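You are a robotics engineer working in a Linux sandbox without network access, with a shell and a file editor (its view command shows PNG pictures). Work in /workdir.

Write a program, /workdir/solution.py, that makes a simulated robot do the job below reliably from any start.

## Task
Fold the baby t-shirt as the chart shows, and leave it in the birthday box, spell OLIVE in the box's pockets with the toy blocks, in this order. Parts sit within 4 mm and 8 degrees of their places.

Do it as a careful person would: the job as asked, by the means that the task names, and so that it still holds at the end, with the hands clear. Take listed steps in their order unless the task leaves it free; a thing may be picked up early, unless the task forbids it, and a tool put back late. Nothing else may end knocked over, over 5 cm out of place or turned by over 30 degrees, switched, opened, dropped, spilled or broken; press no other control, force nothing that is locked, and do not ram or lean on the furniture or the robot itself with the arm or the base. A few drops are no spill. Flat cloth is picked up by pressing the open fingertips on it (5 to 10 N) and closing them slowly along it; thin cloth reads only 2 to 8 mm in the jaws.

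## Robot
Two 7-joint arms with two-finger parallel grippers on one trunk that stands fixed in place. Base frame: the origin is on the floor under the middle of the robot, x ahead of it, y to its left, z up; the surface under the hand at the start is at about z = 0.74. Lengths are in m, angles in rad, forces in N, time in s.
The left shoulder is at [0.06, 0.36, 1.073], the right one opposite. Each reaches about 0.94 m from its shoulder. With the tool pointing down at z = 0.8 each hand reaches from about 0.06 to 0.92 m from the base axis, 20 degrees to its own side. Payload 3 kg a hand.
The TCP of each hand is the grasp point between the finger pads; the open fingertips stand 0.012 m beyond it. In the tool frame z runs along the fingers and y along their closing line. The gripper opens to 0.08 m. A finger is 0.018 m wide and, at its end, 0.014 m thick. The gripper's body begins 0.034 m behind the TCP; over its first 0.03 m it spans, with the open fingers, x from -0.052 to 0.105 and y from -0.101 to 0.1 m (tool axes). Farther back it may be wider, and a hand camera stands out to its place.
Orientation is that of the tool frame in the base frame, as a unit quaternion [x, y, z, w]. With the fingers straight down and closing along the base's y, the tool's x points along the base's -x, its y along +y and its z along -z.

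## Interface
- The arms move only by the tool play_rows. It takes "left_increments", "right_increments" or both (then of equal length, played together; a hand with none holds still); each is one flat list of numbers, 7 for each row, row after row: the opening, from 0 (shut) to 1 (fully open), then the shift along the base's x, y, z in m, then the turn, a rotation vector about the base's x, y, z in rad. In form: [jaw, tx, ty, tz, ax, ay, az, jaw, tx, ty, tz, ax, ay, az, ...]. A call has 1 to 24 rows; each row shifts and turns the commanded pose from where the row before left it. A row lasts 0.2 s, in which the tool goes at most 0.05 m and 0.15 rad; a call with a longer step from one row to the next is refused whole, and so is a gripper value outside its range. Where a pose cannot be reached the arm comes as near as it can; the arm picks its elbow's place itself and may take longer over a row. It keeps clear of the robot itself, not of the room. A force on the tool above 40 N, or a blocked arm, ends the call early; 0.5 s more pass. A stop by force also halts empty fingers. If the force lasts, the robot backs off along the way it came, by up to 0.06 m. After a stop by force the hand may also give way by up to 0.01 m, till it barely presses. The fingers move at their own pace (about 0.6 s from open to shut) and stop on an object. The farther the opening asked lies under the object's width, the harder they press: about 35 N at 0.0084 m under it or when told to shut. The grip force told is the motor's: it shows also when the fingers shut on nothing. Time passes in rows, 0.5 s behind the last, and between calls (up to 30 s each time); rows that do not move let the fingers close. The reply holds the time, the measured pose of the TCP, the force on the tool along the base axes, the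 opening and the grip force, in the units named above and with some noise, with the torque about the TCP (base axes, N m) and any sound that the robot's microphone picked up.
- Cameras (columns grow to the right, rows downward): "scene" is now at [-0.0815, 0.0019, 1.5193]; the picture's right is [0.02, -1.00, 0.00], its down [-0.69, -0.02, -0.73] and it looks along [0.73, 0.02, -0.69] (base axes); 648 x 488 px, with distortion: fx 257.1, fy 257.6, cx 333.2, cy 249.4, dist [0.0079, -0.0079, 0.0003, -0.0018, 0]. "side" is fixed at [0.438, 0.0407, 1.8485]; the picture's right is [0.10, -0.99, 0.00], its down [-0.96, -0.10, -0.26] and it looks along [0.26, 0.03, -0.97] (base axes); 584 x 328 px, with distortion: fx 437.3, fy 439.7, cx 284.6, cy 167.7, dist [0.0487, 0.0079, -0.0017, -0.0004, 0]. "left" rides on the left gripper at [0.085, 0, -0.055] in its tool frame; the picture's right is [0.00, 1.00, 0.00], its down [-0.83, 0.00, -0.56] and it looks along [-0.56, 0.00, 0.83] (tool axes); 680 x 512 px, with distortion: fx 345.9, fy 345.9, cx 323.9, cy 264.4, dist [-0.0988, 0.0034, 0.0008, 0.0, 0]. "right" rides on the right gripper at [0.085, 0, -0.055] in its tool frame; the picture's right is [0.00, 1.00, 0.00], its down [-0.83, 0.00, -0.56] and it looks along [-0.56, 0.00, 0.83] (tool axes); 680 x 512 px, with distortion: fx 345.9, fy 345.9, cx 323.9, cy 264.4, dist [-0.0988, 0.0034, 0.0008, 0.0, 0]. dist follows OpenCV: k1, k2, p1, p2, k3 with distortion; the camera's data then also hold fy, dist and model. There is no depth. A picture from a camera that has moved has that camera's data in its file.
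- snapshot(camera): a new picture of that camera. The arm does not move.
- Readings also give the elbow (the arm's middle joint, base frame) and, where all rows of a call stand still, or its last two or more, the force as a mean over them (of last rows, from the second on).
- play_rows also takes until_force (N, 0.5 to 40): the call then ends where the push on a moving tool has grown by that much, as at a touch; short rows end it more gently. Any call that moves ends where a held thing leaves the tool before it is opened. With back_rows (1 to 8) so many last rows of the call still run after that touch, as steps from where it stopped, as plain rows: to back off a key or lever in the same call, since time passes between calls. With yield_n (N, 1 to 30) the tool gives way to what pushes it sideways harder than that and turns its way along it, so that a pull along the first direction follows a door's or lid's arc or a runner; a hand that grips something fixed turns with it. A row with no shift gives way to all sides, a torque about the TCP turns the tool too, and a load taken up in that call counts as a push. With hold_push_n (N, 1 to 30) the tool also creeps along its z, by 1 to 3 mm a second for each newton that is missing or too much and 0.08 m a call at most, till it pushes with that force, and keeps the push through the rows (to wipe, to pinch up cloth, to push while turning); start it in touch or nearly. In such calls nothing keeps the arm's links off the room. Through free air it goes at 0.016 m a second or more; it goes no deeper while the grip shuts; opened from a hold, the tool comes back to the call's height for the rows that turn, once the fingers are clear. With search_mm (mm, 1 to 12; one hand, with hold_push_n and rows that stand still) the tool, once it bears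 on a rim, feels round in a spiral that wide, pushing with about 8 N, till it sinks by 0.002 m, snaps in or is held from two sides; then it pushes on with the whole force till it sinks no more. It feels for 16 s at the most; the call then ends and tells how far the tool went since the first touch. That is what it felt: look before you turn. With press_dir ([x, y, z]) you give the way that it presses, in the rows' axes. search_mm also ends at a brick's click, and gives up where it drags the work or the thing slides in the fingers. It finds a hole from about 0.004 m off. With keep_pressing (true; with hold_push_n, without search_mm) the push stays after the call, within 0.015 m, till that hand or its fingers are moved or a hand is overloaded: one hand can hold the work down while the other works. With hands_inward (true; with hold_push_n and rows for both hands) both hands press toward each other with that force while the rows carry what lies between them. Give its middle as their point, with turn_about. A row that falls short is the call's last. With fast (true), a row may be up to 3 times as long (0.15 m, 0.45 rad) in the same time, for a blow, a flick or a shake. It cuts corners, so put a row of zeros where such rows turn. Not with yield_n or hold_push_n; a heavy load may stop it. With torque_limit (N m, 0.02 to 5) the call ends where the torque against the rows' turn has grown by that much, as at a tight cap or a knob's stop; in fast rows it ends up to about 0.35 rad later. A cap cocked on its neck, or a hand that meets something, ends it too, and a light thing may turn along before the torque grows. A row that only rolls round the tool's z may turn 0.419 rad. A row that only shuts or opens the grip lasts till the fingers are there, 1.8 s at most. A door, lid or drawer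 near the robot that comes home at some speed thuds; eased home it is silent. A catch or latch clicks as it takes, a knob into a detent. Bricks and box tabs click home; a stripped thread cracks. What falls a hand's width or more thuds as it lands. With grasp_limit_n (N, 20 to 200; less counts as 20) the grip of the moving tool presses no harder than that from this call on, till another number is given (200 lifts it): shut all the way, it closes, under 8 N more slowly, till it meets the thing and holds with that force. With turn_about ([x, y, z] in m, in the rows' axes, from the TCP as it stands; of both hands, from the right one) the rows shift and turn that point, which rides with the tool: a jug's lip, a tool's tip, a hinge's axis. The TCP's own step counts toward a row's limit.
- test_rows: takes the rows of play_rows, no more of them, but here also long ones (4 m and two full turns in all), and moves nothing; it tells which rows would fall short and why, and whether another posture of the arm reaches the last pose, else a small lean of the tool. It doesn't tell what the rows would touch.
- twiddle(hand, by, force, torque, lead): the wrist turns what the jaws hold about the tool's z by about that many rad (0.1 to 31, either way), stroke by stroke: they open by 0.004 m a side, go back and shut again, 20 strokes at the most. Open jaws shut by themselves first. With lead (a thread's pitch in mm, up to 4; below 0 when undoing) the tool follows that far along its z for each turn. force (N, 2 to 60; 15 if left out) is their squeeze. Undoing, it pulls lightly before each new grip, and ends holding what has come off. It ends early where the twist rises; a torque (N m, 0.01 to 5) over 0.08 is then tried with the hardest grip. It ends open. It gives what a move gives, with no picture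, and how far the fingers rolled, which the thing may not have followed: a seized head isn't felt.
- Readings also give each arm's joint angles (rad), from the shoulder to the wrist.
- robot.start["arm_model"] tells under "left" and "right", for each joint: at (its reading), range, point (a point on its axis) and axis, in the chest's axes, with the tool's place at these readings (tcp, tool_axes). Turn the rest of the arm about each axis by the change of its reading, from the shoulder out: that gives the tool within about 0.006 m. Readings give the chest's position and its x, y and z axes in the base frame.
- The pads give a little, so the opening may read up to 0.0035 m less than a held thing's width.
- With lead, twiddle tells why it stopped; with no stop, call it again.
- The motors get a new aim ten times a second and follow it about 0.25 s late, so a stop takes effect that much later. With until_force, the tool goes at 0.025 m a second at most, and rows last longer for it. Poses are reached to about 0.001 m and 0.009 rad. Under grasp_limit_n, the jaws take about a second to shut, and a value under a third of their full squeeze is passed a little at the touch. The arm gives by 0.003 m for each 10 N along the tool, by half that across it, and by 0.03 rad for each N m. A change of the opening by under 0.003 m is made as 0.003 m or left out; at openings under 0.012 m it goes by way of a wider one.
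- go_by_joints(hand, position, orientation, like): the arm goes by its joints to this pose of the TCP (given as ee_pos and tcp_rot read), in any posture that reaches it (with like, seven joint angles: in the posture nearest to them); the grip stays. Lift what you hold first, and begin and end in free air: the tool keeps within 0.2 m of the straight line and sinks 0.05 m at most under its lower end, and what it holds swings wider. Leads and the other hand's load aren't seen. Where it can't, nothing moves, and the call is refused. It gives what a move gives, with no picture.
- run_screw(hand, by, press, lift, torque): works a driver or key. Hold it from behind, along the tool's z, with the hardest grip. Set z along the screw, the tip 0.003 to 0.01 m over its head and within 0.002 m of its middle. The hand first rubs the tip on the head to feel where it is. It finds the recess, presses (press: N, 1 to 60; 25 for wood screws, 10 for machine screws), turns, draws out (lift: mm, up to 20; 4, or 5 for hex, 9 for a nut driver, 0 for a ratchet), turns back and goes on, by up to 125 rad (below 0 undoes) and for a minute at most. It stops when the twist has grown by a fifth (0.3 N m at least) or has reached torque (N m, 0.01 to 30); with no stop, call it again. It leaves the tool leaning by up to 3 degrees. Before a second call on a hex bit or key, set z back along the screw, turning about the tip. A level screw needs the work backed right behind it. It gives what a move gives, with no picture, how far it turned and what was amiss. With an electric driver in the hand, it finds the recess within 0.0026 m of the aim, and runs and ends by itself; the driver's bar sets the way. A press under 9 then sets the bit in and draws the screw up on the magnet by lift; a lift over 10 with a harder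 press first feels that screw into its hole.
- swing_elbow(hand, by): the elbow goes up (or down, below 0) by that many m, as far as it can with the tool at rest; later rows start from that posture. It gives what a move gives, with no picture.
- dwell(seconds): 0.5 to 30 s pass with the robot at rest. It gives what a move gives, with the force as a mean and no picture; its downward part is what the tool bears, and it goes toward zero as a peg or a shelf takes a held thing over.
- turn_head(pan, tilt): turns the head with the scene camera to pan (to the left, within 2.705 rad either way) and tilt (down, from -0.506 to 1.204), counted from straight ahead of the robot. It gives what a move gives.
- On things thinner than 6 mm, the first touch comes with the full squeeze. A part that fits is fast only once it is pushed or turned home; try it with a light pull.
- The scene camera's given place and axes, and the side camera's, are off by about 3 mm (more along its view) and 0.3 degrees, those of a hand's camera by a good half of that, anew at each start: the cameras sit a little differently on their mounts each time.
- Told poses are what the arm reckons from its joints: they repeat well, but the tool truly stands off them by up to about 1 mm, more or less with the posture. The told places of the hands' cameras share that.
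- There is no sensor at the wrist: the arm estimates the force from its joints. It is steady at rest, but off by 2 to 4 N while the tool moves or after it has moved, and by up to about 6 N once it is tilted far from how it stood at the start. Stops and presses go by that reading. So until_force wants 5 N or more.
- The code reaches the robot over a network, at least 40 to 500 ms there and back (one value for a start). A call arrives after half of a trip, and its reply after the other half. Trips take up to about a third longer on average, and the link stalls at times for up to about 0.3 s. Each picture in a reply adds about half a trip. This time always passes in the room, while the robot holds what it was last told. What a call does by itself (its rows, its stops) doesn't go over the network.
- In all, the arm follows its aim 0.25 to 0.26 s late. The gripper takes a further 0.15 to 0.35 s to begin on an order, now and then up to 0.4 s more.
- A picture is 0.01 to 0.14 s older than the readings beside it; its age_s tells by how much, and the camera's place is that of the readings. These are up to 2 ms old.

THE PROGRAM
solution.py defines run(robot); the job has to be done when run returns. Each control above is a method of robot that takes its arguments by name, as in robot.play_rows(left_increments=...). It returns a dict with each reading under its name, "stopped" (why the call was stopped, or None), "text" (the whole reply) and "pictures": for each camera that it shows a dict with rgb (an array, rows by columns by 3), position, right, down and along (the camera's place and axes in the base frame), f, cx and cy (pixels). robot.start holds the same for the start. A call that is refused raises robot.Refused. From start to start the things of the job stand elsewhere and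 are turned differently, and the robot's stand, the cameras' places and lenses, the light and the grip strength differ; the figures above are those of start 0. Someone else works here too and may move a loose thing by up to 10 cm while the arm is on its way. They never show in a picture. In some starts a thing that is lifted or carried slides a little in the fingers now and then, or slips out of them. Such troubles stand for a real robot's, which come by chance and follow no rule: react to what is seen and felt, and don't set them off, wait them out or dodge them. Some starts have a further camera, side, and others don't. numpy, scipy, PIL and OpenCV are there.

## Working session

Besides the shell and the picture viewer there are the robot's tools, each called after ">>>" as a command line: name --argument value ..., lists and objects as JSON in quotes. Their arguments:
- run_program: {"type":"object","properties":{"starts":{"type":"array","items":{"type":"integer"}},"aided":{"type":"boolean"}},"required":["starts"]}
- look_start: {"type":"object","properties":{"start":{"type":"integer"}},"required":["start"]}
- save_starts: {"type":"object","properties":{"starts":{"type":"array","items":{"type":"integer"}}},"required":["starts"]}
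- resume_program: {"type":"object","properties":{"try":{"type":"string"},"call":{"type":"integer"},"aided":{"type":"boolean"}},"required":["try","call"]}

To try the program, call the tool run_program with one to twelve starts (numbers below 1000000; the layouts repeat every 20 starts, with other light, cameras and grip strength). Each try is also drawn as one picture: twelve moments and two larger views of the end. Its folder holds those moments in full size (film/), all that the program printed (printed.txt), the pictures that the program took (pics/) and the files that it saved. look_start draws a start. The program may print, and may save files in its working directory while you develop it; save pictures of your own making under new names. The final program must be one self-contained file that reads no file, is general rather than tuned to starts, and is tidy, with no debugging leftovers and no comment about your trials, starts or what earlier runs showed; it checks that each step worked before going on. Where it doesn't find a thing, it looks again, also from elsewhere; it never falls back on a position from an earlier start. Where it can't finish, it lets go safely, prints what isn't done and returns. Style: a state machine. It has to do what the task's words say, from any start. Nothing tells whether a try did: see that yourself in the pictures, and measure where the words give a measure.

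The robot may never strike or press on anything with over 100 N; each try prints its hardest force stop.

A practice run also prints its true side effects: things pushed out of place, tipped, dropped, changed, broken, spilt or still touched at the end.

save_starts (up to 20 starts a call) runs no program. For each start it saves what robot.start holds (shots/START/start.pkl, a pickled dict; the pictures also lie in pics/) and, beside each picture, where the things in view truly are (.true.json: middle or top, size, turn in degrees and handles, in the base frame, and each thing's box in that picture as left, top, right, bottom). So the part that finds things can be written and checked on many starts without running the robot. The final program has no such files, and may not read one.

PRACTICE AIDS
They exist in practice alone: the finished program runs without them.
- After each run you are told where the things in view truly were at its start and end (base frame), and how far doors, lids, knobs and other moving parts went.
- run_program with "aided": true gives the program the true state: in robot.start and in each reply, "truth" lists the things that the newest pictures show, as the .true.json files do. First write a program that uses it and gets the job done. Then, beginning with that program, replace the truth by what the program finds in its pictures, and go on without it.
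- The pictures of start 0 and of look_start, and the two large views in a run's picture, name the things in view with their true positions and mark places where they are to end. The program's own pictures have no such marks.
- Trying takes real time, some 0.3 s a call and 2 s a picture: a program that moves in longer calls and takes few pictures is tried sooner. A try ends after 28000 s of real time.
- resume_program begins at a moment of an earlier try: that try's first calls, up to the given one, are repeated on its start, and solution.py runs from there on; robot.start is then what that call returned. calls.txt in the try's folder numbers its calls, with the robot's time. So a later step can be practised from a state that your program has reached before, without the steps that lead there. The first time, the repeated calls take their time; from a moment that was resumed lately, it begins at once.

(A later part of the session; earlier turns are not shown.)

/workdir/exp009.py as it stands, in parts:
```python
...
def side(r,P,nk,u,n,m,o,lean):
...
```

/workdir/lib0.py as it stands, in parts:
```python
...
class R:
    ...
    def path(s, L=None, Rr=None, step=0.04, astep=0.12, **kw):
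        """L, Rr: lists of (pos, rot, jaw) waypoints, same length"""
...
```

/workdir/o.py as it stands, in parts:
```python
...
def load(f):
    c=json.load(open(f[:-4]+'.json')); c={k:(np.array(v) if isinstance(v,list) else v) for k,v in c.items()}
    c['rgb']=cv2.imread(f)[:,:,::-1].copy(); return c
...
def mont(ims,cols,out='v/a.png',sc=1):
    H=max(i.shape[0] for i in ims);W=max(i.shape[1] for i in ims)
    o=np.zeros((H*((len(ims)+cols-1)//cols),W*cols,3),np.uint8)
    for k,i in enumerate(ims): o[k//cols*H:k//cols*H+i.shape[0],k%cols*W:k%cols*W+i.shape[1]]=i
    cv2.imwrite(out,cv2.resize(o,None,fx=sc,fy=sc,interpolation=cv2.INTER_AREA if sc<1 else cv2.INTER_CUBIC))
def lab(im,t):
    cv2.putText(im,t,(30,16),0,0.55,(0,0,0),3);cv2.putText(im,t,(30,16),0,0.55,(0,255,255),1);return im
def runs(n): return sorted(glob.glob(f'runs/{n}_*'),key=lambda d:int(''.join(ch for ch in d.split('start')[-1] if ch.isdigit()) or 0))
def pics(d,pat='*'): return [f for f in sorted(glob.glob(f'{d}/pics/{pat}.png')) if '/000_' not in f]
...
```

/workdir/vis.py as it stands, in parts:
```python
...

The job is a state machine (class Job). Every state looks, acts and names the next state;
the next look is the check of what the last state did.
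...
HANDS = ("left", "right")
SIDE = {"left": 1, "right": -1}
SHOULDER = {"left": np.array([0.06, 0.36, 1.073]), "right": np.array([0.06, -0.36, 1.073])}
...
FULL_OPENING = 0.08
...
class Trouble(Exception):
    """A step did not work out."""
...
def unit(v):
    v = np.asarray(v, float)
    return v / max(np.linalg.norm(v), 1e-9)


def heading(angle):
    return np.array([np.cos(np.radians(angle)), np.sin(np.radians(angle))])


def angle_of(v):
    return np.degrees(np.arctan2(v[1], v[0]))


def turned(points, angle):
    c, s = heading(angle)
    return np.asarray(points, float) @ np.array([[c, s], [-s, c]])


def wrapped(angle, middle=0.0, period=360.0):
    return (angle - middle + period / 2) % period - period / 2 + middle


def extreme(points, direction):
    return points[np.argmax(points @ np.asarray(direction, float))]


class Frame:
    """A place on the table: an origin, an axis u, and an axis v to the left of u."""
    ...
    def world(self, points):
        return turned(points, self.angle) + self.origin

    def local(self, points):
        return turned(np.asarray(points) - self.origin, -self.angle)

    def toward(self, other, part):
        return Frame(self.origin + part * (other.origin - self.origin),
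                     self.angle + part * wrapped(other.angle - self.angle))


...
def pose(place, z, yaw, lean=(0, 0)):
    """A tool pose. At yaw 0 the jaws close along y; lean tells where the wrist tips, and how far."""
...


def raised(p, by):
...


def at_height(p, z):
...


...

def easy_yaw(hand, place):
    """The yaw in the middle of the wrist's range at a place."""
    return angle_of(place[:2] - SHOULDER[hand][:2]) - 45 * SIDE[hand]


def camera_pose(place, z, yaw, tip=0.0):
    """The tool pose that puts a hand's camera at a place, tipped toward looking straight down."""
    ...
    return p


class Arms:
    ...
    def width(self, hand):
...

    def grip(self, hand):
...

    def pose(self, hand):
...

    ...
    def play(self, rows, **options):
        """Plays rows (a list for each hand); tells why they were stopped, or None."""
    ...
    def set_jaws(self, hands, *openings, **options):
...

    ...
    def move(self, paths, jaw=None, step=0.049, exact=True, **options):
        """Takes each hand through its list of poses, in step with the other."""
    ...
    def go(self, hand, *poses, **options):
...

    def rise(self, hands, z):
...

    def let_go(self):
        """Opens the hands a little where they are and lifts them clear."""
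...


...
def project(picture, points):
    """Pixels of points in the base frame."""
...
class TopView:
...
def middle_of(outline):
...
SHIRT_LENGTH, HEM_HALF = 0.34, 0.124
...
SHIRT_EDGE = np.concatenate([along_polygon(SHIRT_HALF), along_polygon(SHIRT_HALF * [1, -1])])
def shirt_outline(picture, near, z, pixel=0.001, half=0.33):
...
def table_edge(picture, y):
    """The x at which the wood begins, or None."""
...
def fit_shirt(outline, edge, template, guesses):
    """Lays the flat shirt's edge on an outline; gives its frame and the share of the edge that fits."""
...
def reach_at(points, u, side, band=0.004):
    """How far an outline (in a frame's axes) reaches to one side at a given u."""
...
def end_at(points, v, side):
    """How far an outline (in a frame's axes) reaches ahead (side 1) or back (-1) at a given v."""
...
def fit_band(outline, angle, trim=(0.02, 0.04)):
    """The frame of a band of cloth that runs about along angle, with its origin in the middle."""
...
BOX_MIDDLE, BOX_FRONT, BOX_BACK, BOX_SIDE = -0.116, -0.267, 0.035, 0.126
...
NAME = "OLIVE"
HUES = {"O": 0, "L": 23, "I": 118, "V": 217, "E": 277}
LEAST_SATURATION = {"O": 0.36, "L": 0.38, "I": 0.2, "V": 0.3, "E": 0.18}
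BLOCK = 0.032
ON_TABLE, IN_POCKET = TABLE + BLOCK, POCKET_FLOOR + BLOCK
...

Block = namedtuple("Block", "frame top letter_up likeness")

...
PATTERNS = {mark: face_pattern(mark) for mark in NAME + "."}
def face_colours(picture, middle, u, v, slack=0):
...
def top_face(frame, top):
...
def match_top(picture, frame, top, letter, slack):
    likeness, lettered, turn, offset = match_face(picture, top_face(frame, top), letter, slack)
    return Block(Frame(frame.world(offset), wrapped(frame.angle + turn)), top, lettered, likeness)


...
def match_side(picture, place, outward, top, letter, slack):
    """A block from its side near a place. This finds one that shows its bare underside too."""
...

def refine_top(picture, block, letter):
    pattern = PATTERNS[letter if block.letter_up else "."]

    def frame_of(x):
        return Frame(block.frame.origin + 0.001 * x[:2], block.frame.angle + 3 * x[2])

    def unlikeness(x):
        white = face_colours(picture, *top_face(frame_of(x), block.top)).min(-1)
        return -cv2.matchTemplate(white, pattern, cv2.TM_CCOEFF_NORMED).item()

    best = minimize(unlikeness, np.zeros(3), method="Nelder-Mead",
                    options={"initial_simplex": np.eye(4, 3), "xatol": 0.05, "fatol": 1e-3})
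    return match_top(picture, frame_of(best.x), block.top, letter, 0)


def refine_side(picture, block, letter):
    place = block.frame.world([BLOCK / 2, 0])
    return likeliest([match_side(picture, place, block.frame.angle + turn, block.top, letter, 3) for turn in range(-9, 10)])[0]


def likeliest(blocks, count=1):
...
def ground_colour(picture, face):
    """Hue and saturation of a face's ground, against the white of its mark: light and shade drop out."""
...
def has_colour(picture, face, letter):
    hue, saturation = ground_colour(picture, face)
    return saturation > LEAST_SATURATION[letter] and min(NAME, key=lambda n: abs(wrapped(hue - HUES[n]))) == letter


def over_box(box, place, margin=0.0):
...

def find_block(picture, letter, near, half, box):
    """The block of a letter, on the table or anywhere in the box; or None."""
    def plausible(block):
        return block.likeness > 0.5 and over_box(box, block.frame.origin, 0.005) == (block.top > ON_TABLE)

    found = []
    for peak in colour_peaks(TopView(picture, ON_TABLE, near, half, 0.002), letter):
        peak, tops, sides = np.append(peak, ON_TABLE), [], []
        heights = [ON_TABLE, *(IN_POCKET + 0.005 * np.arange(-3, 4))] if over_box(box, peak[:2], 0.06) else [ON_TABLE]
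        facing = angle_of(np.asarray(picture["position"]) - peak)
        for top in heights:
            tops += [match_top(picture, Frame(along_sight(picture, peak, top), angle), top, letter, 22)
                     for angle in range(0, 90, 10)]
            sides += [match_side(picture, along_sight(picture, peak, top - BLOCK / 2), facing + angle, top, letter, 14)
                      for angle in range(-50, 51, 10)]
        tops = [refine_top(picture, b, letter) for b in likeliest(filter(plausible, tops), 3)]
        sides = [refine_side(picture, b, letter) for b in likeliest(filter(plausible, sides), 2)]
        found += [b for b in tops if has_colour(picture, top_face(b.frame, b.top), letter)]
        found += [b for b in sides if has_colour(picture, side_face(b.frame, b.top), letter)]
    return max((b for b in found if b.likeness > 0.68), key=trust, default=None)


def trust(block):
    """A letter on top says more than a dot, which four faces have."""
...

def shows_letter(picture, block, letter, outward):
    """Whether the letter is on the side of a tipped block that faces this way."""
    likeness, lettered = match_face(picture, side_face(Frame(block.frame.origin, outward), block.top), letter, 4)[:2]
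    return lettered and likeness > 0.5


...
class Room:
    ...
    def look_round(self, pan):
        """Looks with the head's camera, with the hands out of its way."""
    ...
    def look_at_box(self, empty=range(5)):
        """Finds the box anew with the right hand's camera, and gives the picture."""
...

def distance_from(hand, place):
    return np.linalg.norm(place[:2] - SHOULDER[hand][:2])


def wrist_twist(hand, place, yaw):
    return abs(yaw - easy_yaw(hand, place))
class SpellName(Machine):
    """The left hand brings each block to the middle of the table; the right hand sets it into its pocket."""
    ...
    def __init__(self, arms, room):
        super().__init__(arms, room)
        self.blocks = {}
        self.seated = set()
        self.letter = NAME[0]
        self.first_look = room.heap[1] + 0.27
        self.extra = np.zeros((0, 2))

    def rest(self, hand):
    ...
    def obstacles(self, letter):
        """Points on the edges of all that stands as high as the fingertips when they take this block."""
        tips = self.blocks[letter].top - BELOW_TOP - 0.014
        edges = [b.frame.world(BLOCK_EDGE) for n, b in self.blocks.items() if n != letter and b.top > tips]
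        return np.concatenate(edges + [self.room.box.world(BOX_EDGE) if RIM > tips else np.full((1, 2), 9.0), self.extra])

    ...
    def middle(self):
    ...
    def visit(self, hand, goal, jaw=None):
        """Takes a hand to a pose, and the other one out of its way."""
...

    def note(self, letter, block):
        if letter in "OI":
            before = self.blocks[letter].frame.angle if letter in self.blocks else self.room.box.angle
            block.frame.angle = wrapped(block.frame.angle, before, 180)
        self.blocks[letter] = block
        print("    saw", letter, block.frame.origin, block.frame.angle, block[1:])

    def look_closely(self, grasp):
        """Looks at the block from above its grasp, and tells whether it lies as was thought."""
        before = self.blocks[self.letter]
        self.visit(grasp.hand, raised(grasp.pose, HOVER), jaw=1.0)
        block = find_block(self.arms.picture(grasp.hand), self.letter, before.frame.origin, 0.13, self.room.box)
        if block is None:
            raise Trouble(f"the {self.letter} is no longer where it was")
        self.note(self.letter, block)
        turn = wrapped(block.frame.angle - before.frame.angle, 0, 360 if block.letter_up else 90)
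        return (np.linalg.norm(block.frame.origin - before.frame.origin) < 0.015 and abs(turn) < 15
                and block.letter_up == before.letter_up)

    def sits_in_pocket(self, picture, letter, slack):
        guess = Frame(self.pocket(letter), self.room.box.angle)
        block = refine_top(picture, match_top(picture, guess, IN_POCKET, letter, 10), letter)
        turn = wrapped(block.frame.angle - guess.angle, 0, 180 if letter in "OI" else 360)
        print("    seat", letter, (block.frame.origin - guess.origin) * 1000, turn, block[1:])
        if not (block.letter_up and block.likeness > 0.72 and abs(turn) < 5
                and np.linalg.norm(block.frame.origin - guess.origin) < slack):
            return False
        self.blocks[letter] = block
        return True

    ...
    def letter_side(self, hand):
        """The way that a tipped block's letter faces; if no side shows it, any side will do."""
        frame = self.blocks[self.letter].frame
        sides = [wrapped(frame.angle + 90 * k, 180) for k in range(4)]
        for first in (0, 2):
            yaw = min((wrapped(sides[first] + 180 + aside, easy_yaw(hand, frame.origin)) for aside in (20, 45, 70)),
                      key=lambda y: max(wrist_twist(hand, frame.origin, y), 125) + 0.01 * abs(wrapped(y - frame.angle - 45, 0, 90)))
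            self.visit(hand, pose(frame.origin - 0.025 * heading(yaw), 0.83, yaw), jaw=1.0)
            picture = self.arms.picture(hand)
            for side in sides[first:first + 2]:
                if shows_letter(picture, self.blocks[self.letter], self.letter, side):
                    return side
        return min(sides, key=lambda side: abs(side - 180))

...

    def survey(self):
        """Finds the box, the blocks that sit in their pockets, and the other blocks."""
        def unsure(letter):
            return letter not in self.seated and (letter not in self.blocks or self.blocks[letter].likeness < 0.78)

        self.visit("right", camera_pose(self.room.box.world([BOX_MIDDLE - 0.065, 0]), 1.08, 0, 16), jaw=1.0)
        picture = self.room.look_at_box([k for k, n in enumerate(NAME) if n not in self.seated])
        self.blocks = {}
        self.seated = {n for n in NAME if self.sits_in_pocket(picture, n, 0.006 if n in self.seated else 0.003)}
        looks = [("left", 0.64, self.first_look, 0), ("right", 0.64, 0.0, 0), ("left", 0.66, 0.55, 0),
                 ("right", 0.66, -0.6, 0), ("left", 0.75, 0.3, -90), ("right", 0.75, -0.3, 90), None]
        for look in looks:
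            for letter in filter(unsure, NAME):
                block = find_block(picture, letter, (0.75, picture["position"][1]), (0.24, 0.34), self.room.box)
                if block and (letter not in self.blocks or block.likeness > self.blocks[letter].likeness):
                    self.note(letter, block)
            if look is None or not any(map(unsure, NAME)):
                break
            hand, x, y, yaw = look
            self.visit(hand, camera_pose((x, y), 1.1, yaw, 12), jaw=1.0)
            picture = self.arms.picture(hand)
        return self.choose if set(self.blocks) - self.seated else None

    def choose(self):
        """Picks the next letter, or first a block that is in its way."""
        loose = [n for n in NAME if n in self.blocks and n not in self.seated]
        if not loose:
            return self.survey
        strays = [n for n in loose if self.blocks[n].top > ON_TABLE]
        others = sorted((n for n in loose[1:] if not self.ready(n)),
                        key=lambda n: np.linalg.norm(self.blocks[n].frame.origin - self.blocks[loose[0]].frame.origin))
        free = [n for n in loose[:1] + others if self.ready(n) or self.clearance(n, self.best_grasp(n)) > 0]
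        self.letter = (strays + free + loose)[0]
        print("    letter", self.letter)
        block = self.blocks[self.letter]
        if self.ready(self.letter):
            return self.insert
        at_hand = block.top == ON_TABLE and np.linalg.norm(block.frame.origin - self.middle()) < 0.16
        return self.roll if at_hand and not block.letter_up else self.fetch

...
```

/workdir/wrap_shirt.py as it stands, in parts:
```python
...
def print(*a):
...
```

View /workdir/v/a.png

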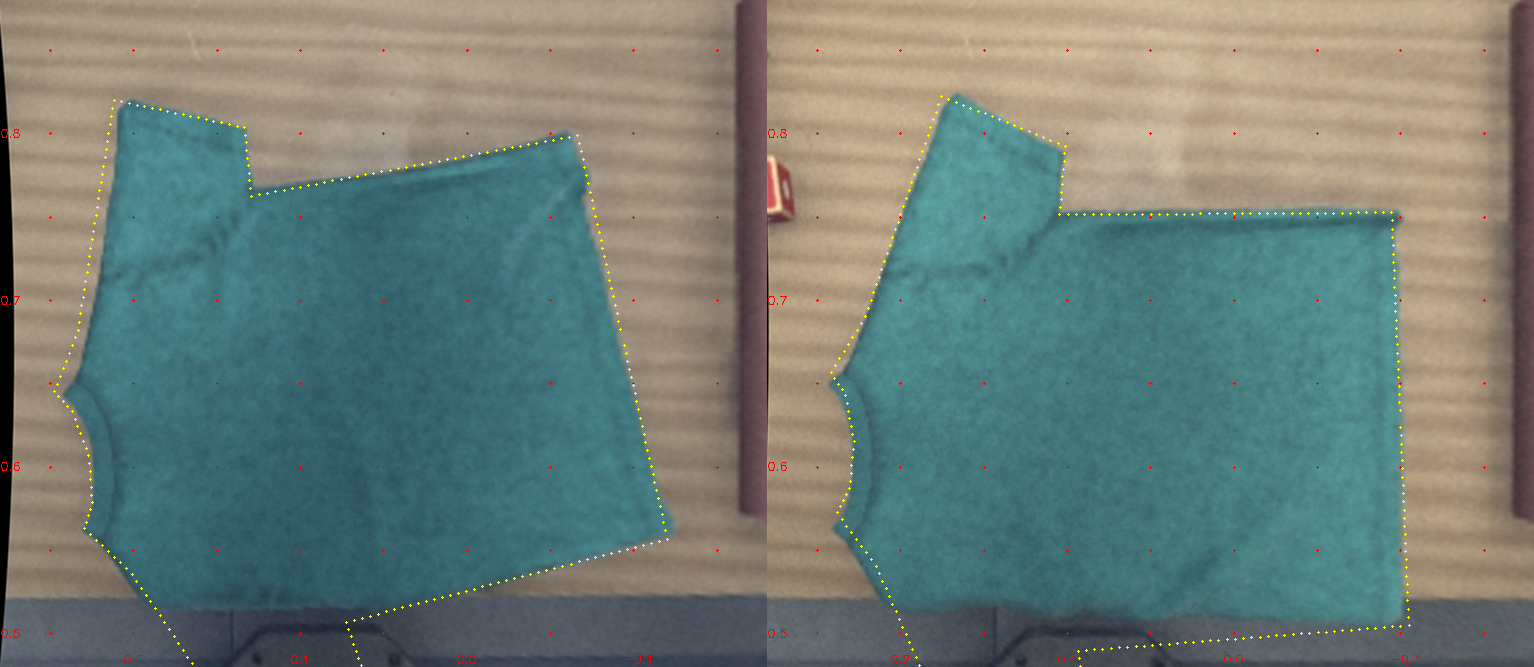

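```bash
cd /workdir && cp src/e_shirt.py e_shirt_016.py && cat > src/dd_machine.py <<'E'
# ---------------------------------------------------------------- the state machine

class Machine:
    """Runs states: each is a method that does one step and returns the next state, or None at the end."""

    MOST_STEPS, MOST_TROUBLES = 40, 8

    def __init__(self, arms, room):
        self.arms, self.room = arms, room
        self.visits = Counter()

    def recover(self, state):
        """Makes the hands safe after a state went wrong, and names the state to go on with."""
        self.arms.let_go()
        return state

    def run(self, state):
        troubles, failed = 0, False
        while state:
            if sum(self.visits.values()) >= self.MOST_STEPS or troubles > self.MOST_TROUBLES:
                raise Trouble(f"too many tries; the last step was {state.__name__}")
            try:
                if failed:
                    state, failed = self.recover(state), False
                print(f"{self.arms.reading['time_s']:.0f} s: {state.__name__}")
                self.visits[state.__name__] += 1
                state = state()
            except (Trouble, self.arms.robot.Refused) as trouble:
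                print("   ", trouble)
                troubles, failed = troubles + 1, True
E
cat > src/e_shirt.py <<'E'
# ---------------------------------------------------------------- folding the shirt

WIDTH, LENGTH, TOLERANCE = 0.15, 0.18, 0.01
ON_CLOTH = 0.7565
FAR, NEAR = -1, 1
SLEEVE_U, HEM_U = -0.1, -0.322
HALF_GRIP = 0.052


def side_by_side(frame, points, z, splay=0.0):
    """Poses at two points of a frame, for the left and the right hand, with the cameras outward."""
    places = dict(zip(HANDS, frame.world(points)))
    along = angle_of(places["left"] - places["right"])
    axis = wrapped(wrapped(frame.angle, along, 90), 90)
    return {h: pose(places[h], z, axis - 90 - 90 * SIDE[h], SIDE[h] * splay * heading(axis)) for h in HANDS}


def path_through(stages):
    """Each hand's list of poses, from a list of both hands' poses."""
    return {h: [poses[h] for poses in stages] for h in stages[0]}


class FoldShirt(Machine):
    """Spreads the shirt face down, folds in its sides and its hem, and turns it over into the box."""

    RESPREAD = (0.27, 0.07, 0.06, 0.3)
    FAR_LINES, SLEEVE_SHIFT = (0.076, 0.071), 0.012
    NEAR_EXTRA = (0.008, 0.002)
    HEM_GAP = 0.037
    FOLD_INSET, FOLD_OPENING, END_LEAN = 0.006, 0.35, 15

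    def __init__(self, arms, room):
        super().__init__(arms, room)
        self.middle, self.axis = room.heap, 96.0
        self.lane = room.heap[1] - 0.05
        self.faults = []

    def rest(self, hand):
        return pose((0.53, self.lane + 0.34 * SIDE[hand]), 0.95, -90 * SIDE[hand])

    def workplace(self, ahead, aside, angle):
        """A frame near the lane, moved toward the middle of the robot so that both hands reach it."""
        return Frame((self.room.edge + ahead, self.lane + aside + np.clip(0.03 - self.lane, 0, 0.07)), angle)

    # -- looking

    def look(self, z, yaw=-90):
        """The shirt's outline, seen from above by the left hand's camera."""
        self.arms.rise(HANDS, 0.82)
        self.arms.move({"left": [camera_pose(self.middle - 0.09 * heading(yaw), 1.18, yaw, 12)],
                        "right": [self.rest("right")]}, jaw={"left": 1.0})
        self.picture = self.arms.picture("left")
        outline = shirt_outline(self.picture, self.middle, z)
        if outline is None:
            self.room.look_round(0.0)
            self.middle = self.room.heap
            raise Trouble("the shirt was not in view")
        return outline

    def look_flat(self, template=SHIRT_EDGE):
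        """The spread shirt's frame, its outline in that frame, and the share of its edge that lies as it should."""
        outline = self.look(0.744)
        guesses = [Frame(middle_of(outline) + turned([0.17, v], angle), angle)
                   for angle in (self.axis - 6, self.axis + 6) for v in (-0.03, 0.0, 0.03)]
        frame, share = fit_shirt(outline, self.room.edge, template, guesses)
        self.axis = frame.angle
        print("    flat", frame.origin, frame.angle, share, "far",
              np.array([reach_at(frame.local(outline), u, FAR) for u in (-0.05, -0.1, -0.15, -0.2, -0.26, -0.32)]))
        return frame, frame.local(outline), share

    def look_band(self, z, trim):
        """The folded shirt's frame, with u toward the collar, and its outline in that frame."""
        outline = self.look(z, -90 if abs(self.axis - 90) < 45 else 0)
        frame = fit_band(outline, self.axis, trim)
        self.axis, self.middle = frame.angle, frame.origin
        points = frame.local(outline)
        print("    band", frame.origin, frame.angle, "length", np.ptp(points[:, 0]), "widths", widths_of(points))
        return frame, points

    # -- handling cloth

    def come_down(self, poses, opening):
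        above = {h: at_height(p, 0.85) for h, p in poses.items()}
        if len(poses) == 2:
            between = poses["left"][:2] - poses["right"][:2]
            for h in HANDS:
                above[h][:2] += SIDE[h] * max(0.0, 0.2 - np.linalg.norm(between)) / 2 * unit(between)
        paths = {h: [above[h], raised(poses[h], 0.02), poses[h]] if h in poses else [self.rest(h)] * 3 for h in HANDS}
        self.arms.move(paths, jaw={h: opening for h in poses}, exact=False)

    def pinch(self, poses, opening=0.3):
        """Presses the open fingertips on the cloth, shuts them, and makes sure that they hold it."""
        self.come_down(poses, opening)
        self.arms.set_jaws(poses, opening, 0.0, hold_push_n=4)
        weak = [h for h in poses if self.arms.grip(h) < 12]
        if weak:
            self.arms.play({h: [[0, 0, 0, 0.003, 0, 0, 0], [self.arms.width(h) / FULL_OPENING + 0.08] + [0] * 6, [0] * 7]
                            for h in weak})
        print("    pinch", {h: (self.arms.pose(h), self.arms.width(h), self.arms.grip(h)) for h in poses})
        if any(self.arms.width(h) < 0.0008 for h in poses):
            raise Trouble("a pinch missed the cloth")

    def release(self, hands, wipe=(0, 0), opening=0.25):
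        """Opens, brushes the cloth flat in the way of wipe, and rises."""
        self.arms.play({h: [[opening] + [0] * 6] + [[opening, *np.divide(wipe, 2), 0.002, 0, 0, 0]] * 2
                        + [[opening, 0, 0, dz, 0, 0, 0] for dz in (0.01, 0.03, 0.04)] for h in hands})

    def turn_over(self, goals, steps=8):
        """Carries the pinched edge through an arc to its goals, as one turns a page."""
        paths = {h: [] for h in goals}
        for h, goal in goals.items():
            start = self.arms.pose(h)
            radius = np.linalg.norm(goal[:2] - start[:2]) / 2
            for part in np.arange(1, steps + 1) / steps:
                slack = 1 - 0.2 * np.sin(np.pi * part)
                p = start + part * (goal - start)
                p[:2] = (start[:2] + goal[:2] + (start[:2] - goal[:2]) * slack * np.cos(np.pi * part)) / 2
                paths[h].append(raised(p, radius * slack * np.sin(np.pi * part)))
        self.arms.move(paths, step=0.035, exact=False)

    def slide(self, stages, opening, force):
        """Presses on the cloth at the first poses and slides it through the others."""
        self.come_down(stages[0], opening)
        self.arms.set_jaws(stages[0], opening, opening, hold_push_n=force)
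        self.arms.move({h: [at_height(p, self.arms.pose(h)[2]) for p in path[1:]] for h, path in path_through(stages).items()},
                       step=0.025, hold_push_n=force)
        self.arms.rise(stages[0], 0.83)

    def lay_out(self, sleeve, hem, apart, d, e, out):
        """Takes the shirt by a sleeve and the hem's corner below it, lets it hang, and draws it over the table's edge."""
        self.pinch({"left": pose(sleeve, ON_CLOTH, -90, (0, 10)), "right": pose(hem, ON_CLOTH, 90, (0, -10))})
        edge = self.room.edge
        ways = {"left": [(0.04, 1.06 + d), (-0.07, 1.03 + d), (-0.07, 0.8 + d), (d - 0.05, 0.785), (out - 0.025, 0.775), (out, 0.762)],
                "right": [(0.04, 1.06), (-0.07, 1.03), (-0.07, 0.8), (-0.05, 0.785), (out - e - 0.025, 0.775), (out - e, 0.762)]}
        paths = {h: [pose((edge + x, self.lane + apart / 2 * SIDE[h]), z, -90 * SIDE[h]) for x, z in ways[h]] for h in HANDS}
        lifted = {"left": pose((edge + 0.14, sleeve[1] + 0.013), 0.9, -90),
                  "right": pose((edge + 0.14, min(hem[1], sleeve[1] - 0.22)), 0.9, 90)}
        self.arms.move({h: [lifted[h]] + paths[h][:2] for h in HANDS})
        self.arms.move({h: paths[h][2:] for h in HANDS}, exact=False)
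        self.release(HANDS)
        self.middle, self.axis = np.array([edge + 0.15, self.lane]), 96.0

    def fold_side(self, frame, points, side, lines):
        """Folds one side in, along a line that lies so far from the middle at the sleeve and at the hem."""
        stations, lines = np.array([SLEEVE_U, HEM_U]), np.array(lines)
        reaches = np.array([reach_at(points, u, side) for u in stations]) - 0.008
        while frame.world([SLEEVE_U, side * reaches[0]])[0] < self.room.edge + 0.008:
            reaches[0] -= 0.002
        print("    side", reaches, lines)
        hands = [h for h, reach, line in zip(HANDS, reaches, lines) if reach > line + 0.012]
        grips = side_by_side(frame, np.stack([stations, side * reaches], -1), ON_CLOTH)
        goals = side_by_side(frame, np.stack([stations - (self.SLEEVE_SHIFT, 0), side * (2 * lines - reaches)], -1), 0.766)
        if not hands:
            raise Trouble("there is nothing to fold in")
        self.pinch({h: grips[h] for h in hands})
        self.turn_over({h: goals[h] for h in hands})
        self.release(hands, -side * 0.01 * frame.v)

    # -- states

    def open_heap(self):
        """Pulls the heap open by the two corners that point toward the robot."""
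        outline = self.look(0.748)
        self.room.edge = table_edge(self.picture, self.middle[1]) or self.room.edge
        self.lay_out(extreme(outline, (-1, 1)) + (0.003, -0.011), extreme(outline, (0.3, -1)) + (0.006, 0.017),
                     0.28, 0.07, 0.06, 0.28)
        return self.spread

    def spread(self):
        """Lays the shirt out anew until it lies flat, and then folds in its far side."""
        frame, points, share = self.look_flat()
        tries = self.visits["spread"]
        if share > 0.88 - 0.02 * tries and reach_at(points, HEM_U, FAR) > HEM_HALF - 0.003 * tries:
            self.fold_side(frame, points, FAR, self.FAR_LINES)
            return self.draw_in
        if tries > 8:
            raise Trouble("the shirt does not come to lie flat")
        corners = extreme(points, (0.5, FAR)) + (-0.012, 0.007), extreme(points, (-1, 0.7 * FAR)) + (0.008, 0.006)
        self.lay_out(*frame.world(corners), *self.RESPREAD)
        return self.spread

    def draw_in(self):
        """Slides the shirt onto the table until its near sleeve can be taken, and then folds in its near side."""
        frame, points, share = self.look_flat(SHIRT_EDGE[SHIRT_EDGE[:, 1] > -0.055])
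        folds = np.array([reach_at(points, u, FAR) for u in (SLEEVE_U, HEM_U)])
        if folds.max() > 0.105:
            self.fold_side(frame, points, FAR, self.FAR_LINES)
            return self.draw_in
        if frame.world([SLEEVE_U, NEAR * 0.195])[0] < self.room.edge:
            goal = Frame((self.room.edge + 0.21, frame.origin[1]), 92)
            spots = [[u, FAR * (reach_at(points, u, FAR) - 0.018)] for u in (-0.08, -0.27)]
            self.slide([side_by_side(frame.toward(goal, part), spots, 0.763) for part in (0, 0.5, 1)], 0.1, 6)
            self.middle, self.axis = goal.world([-0.17, 0.04]), goal.angle
            return self.draw_in
        self.fold_side(frame, points, NEAR, np.clip(WIDTH - folds, 0.064, 0.086) + self.NEAR_EXTRA)
        self.middle, self.axis = frame.world([-0.17, 0]), frame.angle
        return self.turn_strip

    def turn_strip(self):
        """Turns the strip until the two hands can take its hem side by side, and then folds the hem up."""
        frame, points = self.look_band(0.748, (0.02, 0.04))
        if self.visits["turn_strip"] == 1 and np.ptp(points[:, 1]) > WIDTH + 0.035:
            self.visits["turn_strip"] = 0
            return self.draw_in
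        goal = self.workplace(0.18, 0.0, 22)
        if abs(frame.angle - goal.angle) > 15:
            spots = [[0.095, 0], [-0.125, 0]]
            self.slide([side_by_side(frame.toward(goal, part), spots, 0.764) for part in np.linspace(0, 1, 7)], 0.9, 5)
            self.middle, self.axis = goal.origin, goal.angle
            return self.turn_strip
        collar, across = points[:, 0].max(), HALF_GRIP * np.array([1, -1])
        grips = np.array([[end_at(points, v, -1) + 0.009, v] for v in across])
        self.pinch(side_by_side(frame, grips, 0.758, 8))
        frame = Frame(frame.world([-0.07, 0]), frame.angle)
        self.arms.move(path_through([side_by_side(frame, grips, 0.768, 8)]), step=0.025)
        self.turn_over(side_by_side(frame, [[collar - self.HEM_GAP, v] for v in across], 0.772, 8), steps=10)
        self.release(HANDS, 0.012 * frame.u)
        self.middle = frame.world([collar - LENGTH / 2, 0])
        return self.turn_packet

    def turn_packet(self):
        """Turns the packet until its collar points at the robot, and then lays it into the box."""
        frame, points = self.look_band(0.755, (0.02, 0.05))
        if np.ptp(points[:, 0]) > 0.9 * SHIRT_LENGTH:
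            return self.turn_strip
        goal = self.workplace(0.12, -0.04, 180)
        if abs(wrapped(frame.angle - goal.angle)) > 35:
            stages = [frame.toward(goal, part) for part in np.linspace(0, 1, 9)]
            self.slide([{"right": pose(stage.origin, 0.772, stage.angle)} for stage in stages], 0.95, 6)
            self.middle, self.axis = goal.origin, goal.angle
            return self.turn_packet
        self.lay_in_box(frame, points)
        return self.check

    def lay_in_box(self, frame, points):
        """Lifts the packet by its fold and draws it, face up, onto the box's floor; with one hand if the box is far."""
        self.room.look_at_box()
        box = self.room.box
        both = distance_from("left", box.world([BOX_FRONT, BOX_SIDE])) < 0.78
        across = HALF_GRIP * np.array([-1, 1]) * both
        fold = np.mean([end_at(points, v, -1) for v in across]) + self.FOLD_INSET
        hang = points[:, 0].max() - fold

        def at(place, u, z, lean=0.0):
            if not both:
                return {"right": pose(place.world([u, 0]), z, wrapped(place.angle - 90), lean * place.u)}
            poses = side_by_side(place, [[u, v] for v in across], z, 10)
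            return {h: p + [0, 0, 0, 0, *(lean * place.u)] for h, p in poses.items()}

        self.pinch(at(frame, fold, 0.76), self.FOLD_OPENING)
        lift = [at(frame, fold + hang * 0.8 * (1 - np.cos(t)), 0.76 + 0.85 * hang * np.sin(t)) for t in (0.4, 0.8, 1.2)]
        over = Frame(frame.world([fold + hang * 0.7, 0]), frame.angle)
        self.arms.move(path_through(lift + [at(over, 0, 0.975)]), step=0.035)
        bed = Frame(box.world([BOX_FRONT + 0.188, BOX_SIDE - 0.089] if both else [BOX_FRONT + 0.195, 0]), box.angle + 180)
        carry = [at(over.toward(bed, part), 0, 0.975, 25 * part) for part in (0.25, 0.5, 0.75)]
        self.arms.move(path_through(carry + [at(bed, 0, 0.96, 25)]), step=0.03)
        lay = [at(bed, u, z, 25 + (self.END_LEAN - 25) * u / 0.15)
               for u, z in ((0, 0.925), (0.02, 0.89), (0.06, 0.845), (0.105, 0.8), (0.14, 0.775), (0.15, 0.768))]
        self.arms.move(path_through(lay), step=0.025, exact=False)
        print("    laid", {h: (self.arms.pose(h), self.arms.width(h), self.arms.grip(h)) for h in lay[0]})
        self.release(lay[0], opening=0.28)
        self.middle = bed.world([0.07, 0])

    def check(self):
        """Measures the shirt in the box."""
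        self.arms.rise(HANDS, 0.84)
        self.arms.go("left", self.rest("left"))
        picture = self.room.look_at_box()
        outline = shirt_outline(picture, self.middle, 0.756)
        if outline is None or not over_box(self.room.box, middle_of(outline)):
            raise Trouble("the shirt does not lie in the box")
        frame = fit_band(outline, self.room.box.angle, (0.02, 0.04))
        points = frame.local(outline)
        print("    final", frame.origin, frame.angle, "length", np.ptp(points[:, 0]), "widths", widths_of(points), np.ptp(points[:, 1]))
        return None
E
cat >> src/b_shirt_vision.py <<'E'


def widths_of(points):
    """A band's widths from its shoulders to its other end."""
    stations = np.linspace(points[:, 0].max() - 0.04, points[:, 0].min() + 0.015, 7)
    return np.array([reach_at(points, u, 1) + reach_at(points, u, -1) for u in stations])
E
python3 - <<'E'
import re
s=open('/workdir/src/f_blocks.py').read()
blk='''def distance_from(hand, place):
    return np.linalg.norm(place[:2] - SHOULDER[hand][:2])


'''
s=s.replace(blk,'')
old=s[s.index('    def survey(self):'):s.index('    def choose(self):')]
new='''    def survey(self):
        """Finds the box, the blocks that sit in their pockets, and the other blocks."""
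        def unsure(letter):
            enough = 0.78 if count > 2 else 0.93
            return letter not in self.seated and (letter not in self.blocks or trust(self.blocks[letter]) < enough)

        self.visit("right", camera_pose(self.room.box.world([BOX_MIDDLE - 0.065, 0]), 1.08, 0, 16), jaw=1.0)
        picture = self.room.look_at_box([k for k, n in enumerate(NAME) if n not in self.seated])
        self.blocks = {}
        self.seated = {n for n in NAME if self.sits_in_pocket(picture, n, 0.006 if n in self.seated else 0.003)}
        seated, sightings = dict(self.blocks), []
        looks = [("left", 0.64, self.first_look, 0), ("right", 0.64, 0.0, 0), ("left", 0.66, 0.55, 0),
                 ("right", 0.66, -0.6, 0), ("left", 0.75, 0.3, -90), ("right", 0.75, -0.3, 90), None]
        for count, look in enumerate(looks):
            for letter in filter(unsure, NAME):
                sightings += find_blocks(picture, letter, (0.75, picture["position"][1]), (0.24, 0.34), self.room.box)
            self.blocks = dict(seated)
            for block in best_sightings(sightings, seated.values()):
                self.note(block)
            if look is None or not any(map(unsure, NAME)):
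                break
            hand, x, y, yaw = look
            self.visit(hand, camera_pose((x, y), 1.1, yaw, 12), jaw=1.0)
            picture = self.arms.picture(hand)
        return self.choose if set(self.blocks) - self.seated else None

'''
s=s.replace(old,new)
s=s.replace('''    def note(self, letter, block):
        if letter in "OI":''','''    def note(self, block):
        letter = block.letter
        if letter in "OI":''')
s=s.replace('''            block.frame.angle = wrapped(block.frame.angle, before, 180)
''','''            block = block._replace(frame=Frame(block.frame.origin, wrapped(block.frame.angle, before, 180)))
''')
s=s.replace('''        block = find_block(self.arms.picture(grasp.hand), self.letter, before.frame.origin, 0.13, self.room.box)
        if block is None:
            raise Trouble(f"the {self.letter} is no longer where it was")
        self.note(self.letter, block)
''','''        sightings = find_blocks(self.arms.picture(grasp.hand), self.letter, before.frame.origin, 0.13, self.room.box)
        found = best_sightings(sightings, [b for b in self.blocks.values() if b is not before])
        if not found:
            raise Trouble(f"the {self.letter} is no longer where it was")
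        block = found[0]
        self.note(block)
''')
s=s.replace("refine_top(picture, match_top(picture, guess, IN_POCKET, letter, 10), letter)","refine_top(picture, match_top(picture, guess, IN_POCKET, letter, 10))")
s=s.replace("shows_letter(picture, self.blocks[self.letter], self.letter, side)","shows_letter(picture, self.blocks[self.letter], side)")
s=s.replace("block[1:]","block[2:]")
s=s.replace("        self.extra = np.zeros((0, 2))\n","").replace(", self.extra]","]")
open('/workdir/src/f_blocks.py','w').write(s)

s=open('/workdir/src/a_base.py').read()
s=s.replace('def easy_yaw(hand, place):',blk+'def easy_yaw(hand, place):')
s=s.replace("The job is a state machine (class Job). Every state looks, acts and names the next state;","The job is two state machines, FoldShirt and SpellName. Every state looks, acts and names the next state;")
open('/workdir/src/a_base.py','w').write(s)

s=open('/workdir/src/cc_block_vision.py').read()
s=s.replace('"frame top letter_up likeness"','"letter frame top letter_up likeness"')
s=s.replace('return Block(Frame(','return Block(letter, Frame(')
s=s.replace('''def refine_top(picture, block, letter):
    pattern = PATTERNS[letter if''','''def refine_top(picture, block):
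    pattern = PATTERNS[block.letter if''')
s=s.replace("return match_top(picture, frame_of(best.x), block.top, letter, 0)","return match_top(picture, frame_of(best.x), block.top, block.letter, 0)")
s=s.replace('''def refine_side(picture, block, letter):
    place = block.frame.world([BLOCK / 2, 0])
    return likeliest([match_side(picture, place, block.frame.angle + turn, block.top, letter, 3) for turn in range(-9, 10)])[0]''','''def refine_side(picture, block):
    place, angles = block.frame.world([BLOCK / 2, 0]), block.frame.angle + np.arange(-9, 10)
    return likeliest([match_side(picture, place, angle, block.top, block.letter, 3) for angle in angles])[0]''')
s=s.replace('''    return saturation > LEAST_SATURATION[letter] and min(NAME, key=lambda n: abs(wrapped(hue - HUES[n]))) == letter''','''    return saturation > LEAST_SATURATION[letter] and abs(wrapped(hue - HUES[letter])) < HUE_SPREAD[letter]''')
s=s.replace('''HUES = {"O": 0, "L": 23, "I": 118, "V": 217, "E": 277}
LEAST_SATURATION = {"O": 0.36, "L": 0.38, "I": 0.2, "V": 0.3, "E": 0.18}''','''HUES = {"O": -3, "L": 22, "I": 120, "V": 218, "E": 280}
HUE_SPREAD = {"O": 19, "L": 16, "I": 30, "V": 20, "E": 30}
LEAST_SATURATION = {"O": 0.44, "L": 0.46, "I": 0.26, "V": 0.33, "E": 0.18}''')
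s=s.replace('''def find_block(picture, letter, near, half, box):
    """The block of a letter, on the table or anywhere in the box; or None."""''','''def find_blocks(picture, letter, near, half, box):
    """All that looks like the block of a letter, on the table or anywhere in the box."""''')
s=s.replace("refine_top(picture, b, letter)","refine_top(picture, b)").replace("refine_side(picture, b, letter)","refine_side(picture, b)")
s=s.replace("    return max((b for b in found if b.likeness > 0.68), key=trust, default=None)","    return [b for b in found if b.likeness > 0.68]")
s=s.replace('''def shows_letter(picture, block, letter, outward):''','''def best_sightings(sightings, known):
    """The most trusted sighting of each letter that is not yet known; no two blocks can share a place."""
    blocks = list(known)
    for block in sorted(sightings, key=trust, reverse=True):
        if all(block.letter != b.letter and np.linalg.norm(block.frame.origin - b.frame.origin) > 0.025 for b in blocks):
            blocks.append(block)
    return blocks[len(known):]


def shows_letter(picture, block, outward):''')
s=s.replace("block.top), letter, 4)[:2]","block.top), block.letter, 4)[:2]")
open('/workdir/src/cc_block_vision.py','w').write(s)
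s=open('/workdir/src/c_box_vision.py').read().replace('\n\n\n\n\n','\n\n\n'); open('/workdir/src/c_box_vision.py','w').write(s)
E
./mk.sh; cat > tb5.py <<'E'
import o,numpy as np,sys,pickle,json
from vis import *
from multiprocessing import Pool
C=dict(zip(('red','orange','green','blue','purple'),NAME))
def one(a):
    s,e=a; box=Frame((0.841,-0.3-0.2*(s==9)),0)
    T={C[t['name'].split()[0]]:t for t in e['truth'] if 'block' in t['name']}
    S=sum([find_blocks(e['pic'],L,(0.76,e['pic']['position'][1]),(0.3,0.35),box) for L in NAME],[])
    B={b.letter:b for b in best_sightings(S,[])}; out=[]
    for L in NAME:
        b=B.get(L); t=T.get(L)
        if b is None: out.append(L+(' miss' if t else ' -')); continue
        if t is None: out.append(f'{L} FALSE {b.frame.origin.round(3)} {b.likeness:.2f} {b.letter_up}'); continue
        er=np.linalg.norm(b.frame.origin-t['centre'][:2])*1000
        out.append(f"{L} {er:.0f} {b.likeness:.2f}"+('' if b.letter_up else ' dot')+(f' tilt {t["tilt"]}' if t['tilt'] else ''))
    return f"{s} {e['tag']} "+' | '.join(out)
A=[(s,e) for s in (0,1,5,6,9,10,12,13) for e in pickle.load(open(f'runs/010_start{s}/shots.pkl','rb')) if e['tag']=='blocks' or (s in (6,9,12) and e['tag'] in('blocks3','hover','after','box'))]
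print('\n'.join(Pool(2).map(one,A)))
E
python3 tb5.py
```

```text
0 blocks O 2 0.91 | L 3 0.90 | I 2 0.84 | V 2 0.90 | E 3 0.92
1 blocks O 3 0.93 | L 2 0.91 | I 2 0.89 | V 2 0.92 | E 3 0.94
5 blocks O 5 0.89 | L 4 0.94 | I 5 0.87 | V 4 0.91 | E 4 0.91
6 blocks O 1 0.91 | L 1 0.93 | I 1 0.85 | V 1 0.90 | E 1 0.87
6 box O miss | L miss | I miss | V miss | E miss
6 blocks3 O 1 0.92 | L 0 0.96 | I 1 0.87 | V 1 0.89 | E 1 0.85
6 hover O 1 0.91 | L 1 0.87 | I 1 0.79 | V 1 0.89 | E 1 0.68
6 hover O miss | L 3 0.78 dot tilt 90 | I miss | V miss | E miss
6 after O miss | L 9 0.76 dot tilt 117 | I miss | V miss | E miss
9 blocks O 1 0.90 | L 1 0.93 | I 1 0.90 | V 1 0.93 | E 1 0.91
9 box O miss | L miss | I miss | V miss | E miss
9 blocks3 O 1 0.91 | L 1 0.94 | I miss | V 1 0.93 | E 2 0.90
9 hover O 2 0.94 | L 2 0.93 | I miss | V 1 0.90 dot | E 1 0.89
9 hover O 4 0.91 | L 2 0.90 | I 4 0.83 dot | V 2 0.94 | E 3 0.87
9 after O miss | L 7 0.72 tilt 27 | I miss | V miss | E miss
10 blocks O 3 0.91 | L 1 0.92 | I 4 0.86 | V 2 0.92 | E 2 0.90
12 blocks O 1 0.88 | L 0 0.91 | I 1 0.83 | V 1 0.89 | E 2 0.85
12 box O miss | L miss | I miss | V miss | E miss
12 blocks3 O 2 0.91 | L 1 0.93 | I 2 0.88 | V 1 0.88 | E 3 0.88
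12 hover O 2 0.84 | L 1 0.86 | I miss | V 2 0.87 | E 2 0.78
12 hover O miss | L 4 0.90 | I miss | V miss | E miss
12 after O miss | L 5 0.73 tilt 26 | I miss | V miss | E miss
13 blocks O 2 0.87 | L 2 0.94 | I 1 0.87 | V 2 0.91 | E 2 0.91
```

```bash
cd /workdir && cat > tb6.py <<'E'
import o,numpy as np,pickle
from vis import *
from multiprocessing import Pool
def one(f):
    c=o.load(f); box=Frame((0.841,-0.3-0.2*('start9/' in f)),0)
    S=sum([find_blocks(c,L,(0.75,c['position'][1]),(0.24,0.34),box) for L in NAME],[])
    return [(f,b) for b in best_sightings(S,[]) if not b.letter_up or b.likeness<0.76]
fs=[f for d in o.runs('015') for f in o.pics(d)[:30:2]]
R=sum(Pool(2).map(one,fs),[]); print(len(fs),len(R))
ims=[]
for f,b in R:
    c=o.load(f); u,v=project(c,np.array([*b.frame.origin,b.top])).astype(int); im=cv2.copyMakeBorder(c['rgb'][:,:,::-1],70,70,70,70,0)[max(v,0):v+140,max(u,0):u+140].copy()
    if im.shape[0]<10 or im.shape[1]<10: continue
    cv2.putText(im,f"{b.letter} {b.likeness:.2f} {'U' if b.letter_up else '.'} {f.split('start')[1][:2]}",(2,14),0,0.45,(0,255,255),1); ims.append(im)
o.mont(ims,10)
E
python3 tb6.py
```

```text
135 47
```

View /workdir/v/a.png

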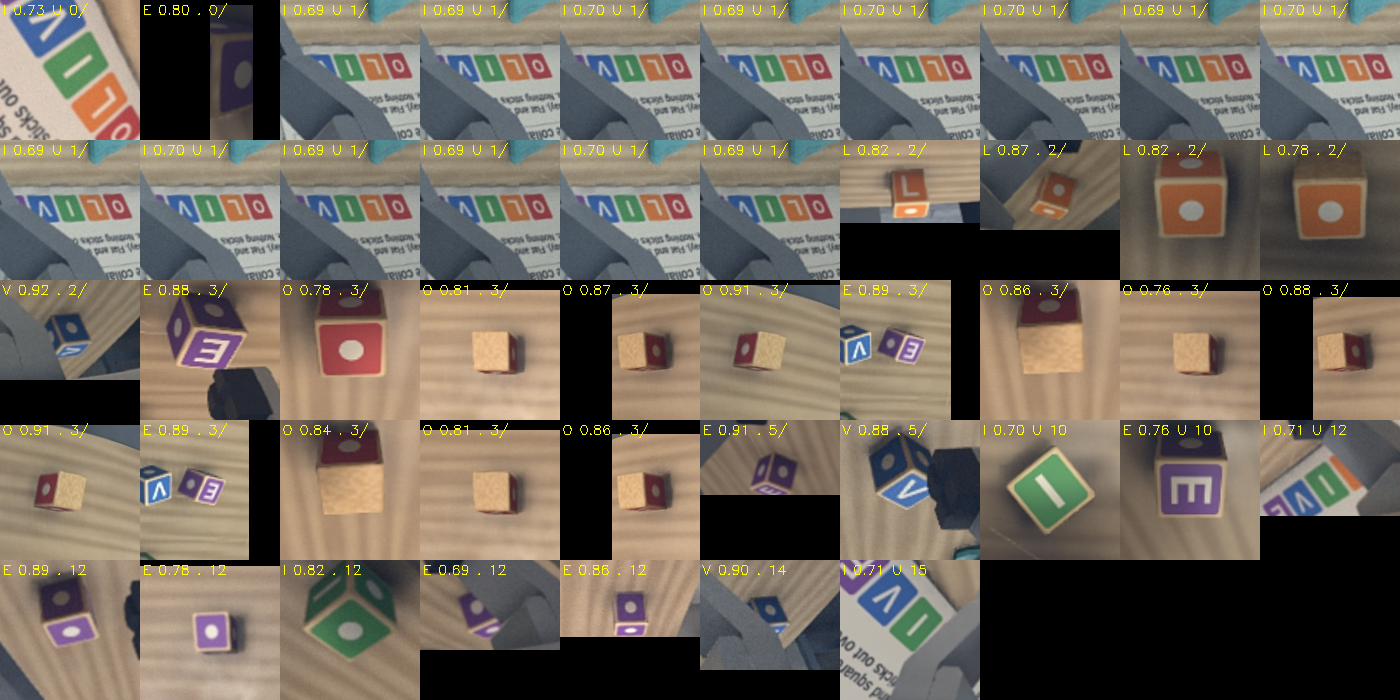

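```bash
cd /workdir && cat > tb7.py <<'E'
import o,numpy as np,pickle
from vis import *
import vis; vis.has_colour=lambda *a:True
from multiprocessing import Pool
def one(f):
    c=o.load(f); box=Frame((0.841,-0.3-0.2*('start9/' in f)),0)
    S=sum([find_blocks(c,L,(0.75,c['position'][1]),(0.24,0.34),box) for L in NAME],[])
    S=[b for b in S if b.letter_up and abs(wrapped(ground_colour(c,top_face(b.frame,b.top))[0]-HUES[b.letter]))<22]
    return [(f,b.letter,b.frame.origin,b.likeness,face_colours(c,*top_face(b.frame,b.top),8),ground_colour(c,top_face(b.frame,b.top)),np.linalg.norm(c['position']-[*b.frame.origin,b.top])) for b in best_sightings(S,[])]
fs=[f for d in o.runs('015') for f in o.pics(d)[:30]]
R=sum(Pool(2).map(one,fs),[]); print(len(fs),len(R)); pickle.dump(R,open('v/faces.pkl','wb'))
E
python3 tb7.py; python3 - <<'E'
import pickle,numpy as np,o,cv2
from vis import *
R=pickle.load(open('/workdir/v/faces.pkl','rb')); ims=[]
up=lambda a:cv2.resize(np.clip(a,0,255).astype(np.uint8),(160,160),interpolation=cv2.INTER_NEAREST)
g=lambda a:np.dstack([up(a*255)]*3)
for L in NAME:
    T=[r for r in R if r[1]==L and r[2][0]<0.955]; T.sort(key=lambda r:r[3])
    W=np.array([r[4][8:-8,8:-8].min(-1) for r in T]); W=(W-W.mean((1,2),keepdims=True))/W.std((1,2),keepdims=True); M=W.mean(0); M=(M-M.min())/np.ptp(M)
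    print(L,len(T),np.percentile([r[3] for r in T],[0,5,50]).round(2),'sat',np.percentile([r[5][1] for r in T],[0,5,50]).round(2),'hue',np.percentile([wrapped(r[5][0],HUES[L]) for r in T],[0,50,100]).round(),'row',M[16,:6].round(2),M[:6,16].round(2))
    ims+=[g(M),g(PATTERNS[L]/PATTERNS[L].max())]+[o.lab(up(r[4][...,::-1]),f'{r[3]:.2f} {r[6]:.2f}') for r in T[:8]]
ims+=[o.lab(up(r[4][...,::-1]),f'{r[1]} {r[3]:.2f}') for r in [r for r in R if r[2][0]>0.955][::4][:10]]
o.mont(ims,10)
E
```

```text
267 489
O 106 [0.82 0.87 0.93] sat [0.56 0.59 0.66] hue [-11.   2.   9.] row [0.46 0.49 0.32 0.12 0.04 0.03] [0.52 0.56 0.36 0.12 0.03 0.02]
L 95 [0.77 0.86 0.92] sat [0.58 0.59 0.74] hue [18. 26. 30.] row [0.48 0.53 0.34 0.12 0.04 0.03] [0.42 0.42 0.2  0.05 0.03 0.12]
I 122 [0.69 0.69 0.88] sat [0.31 0.37 0.43] hue [ 98. 123. 135.] row [0.48 0.51 0.35 0.15 0.05 0.02] [0.46 0.5  0.37 0.21 0.16 0.24]
V 84 [0.68 0.85 0.91] sat [0.43 0.48 0.65] hue [216. 220. 223.] row [0.6  0.66 0.42 0.14 0.05 0.03] [0.58 0.69 0.46 0.15 0.06 0.09]
E 78 [0.76 0.81 0.9 ] sat [0.26 0.35 0.52] hue [265. 274. 298.] row [0.56 0.64 0.41 0.12 0.04 0.03] [0.4  0.53 0.27 0.05 0.01 0.05]
```

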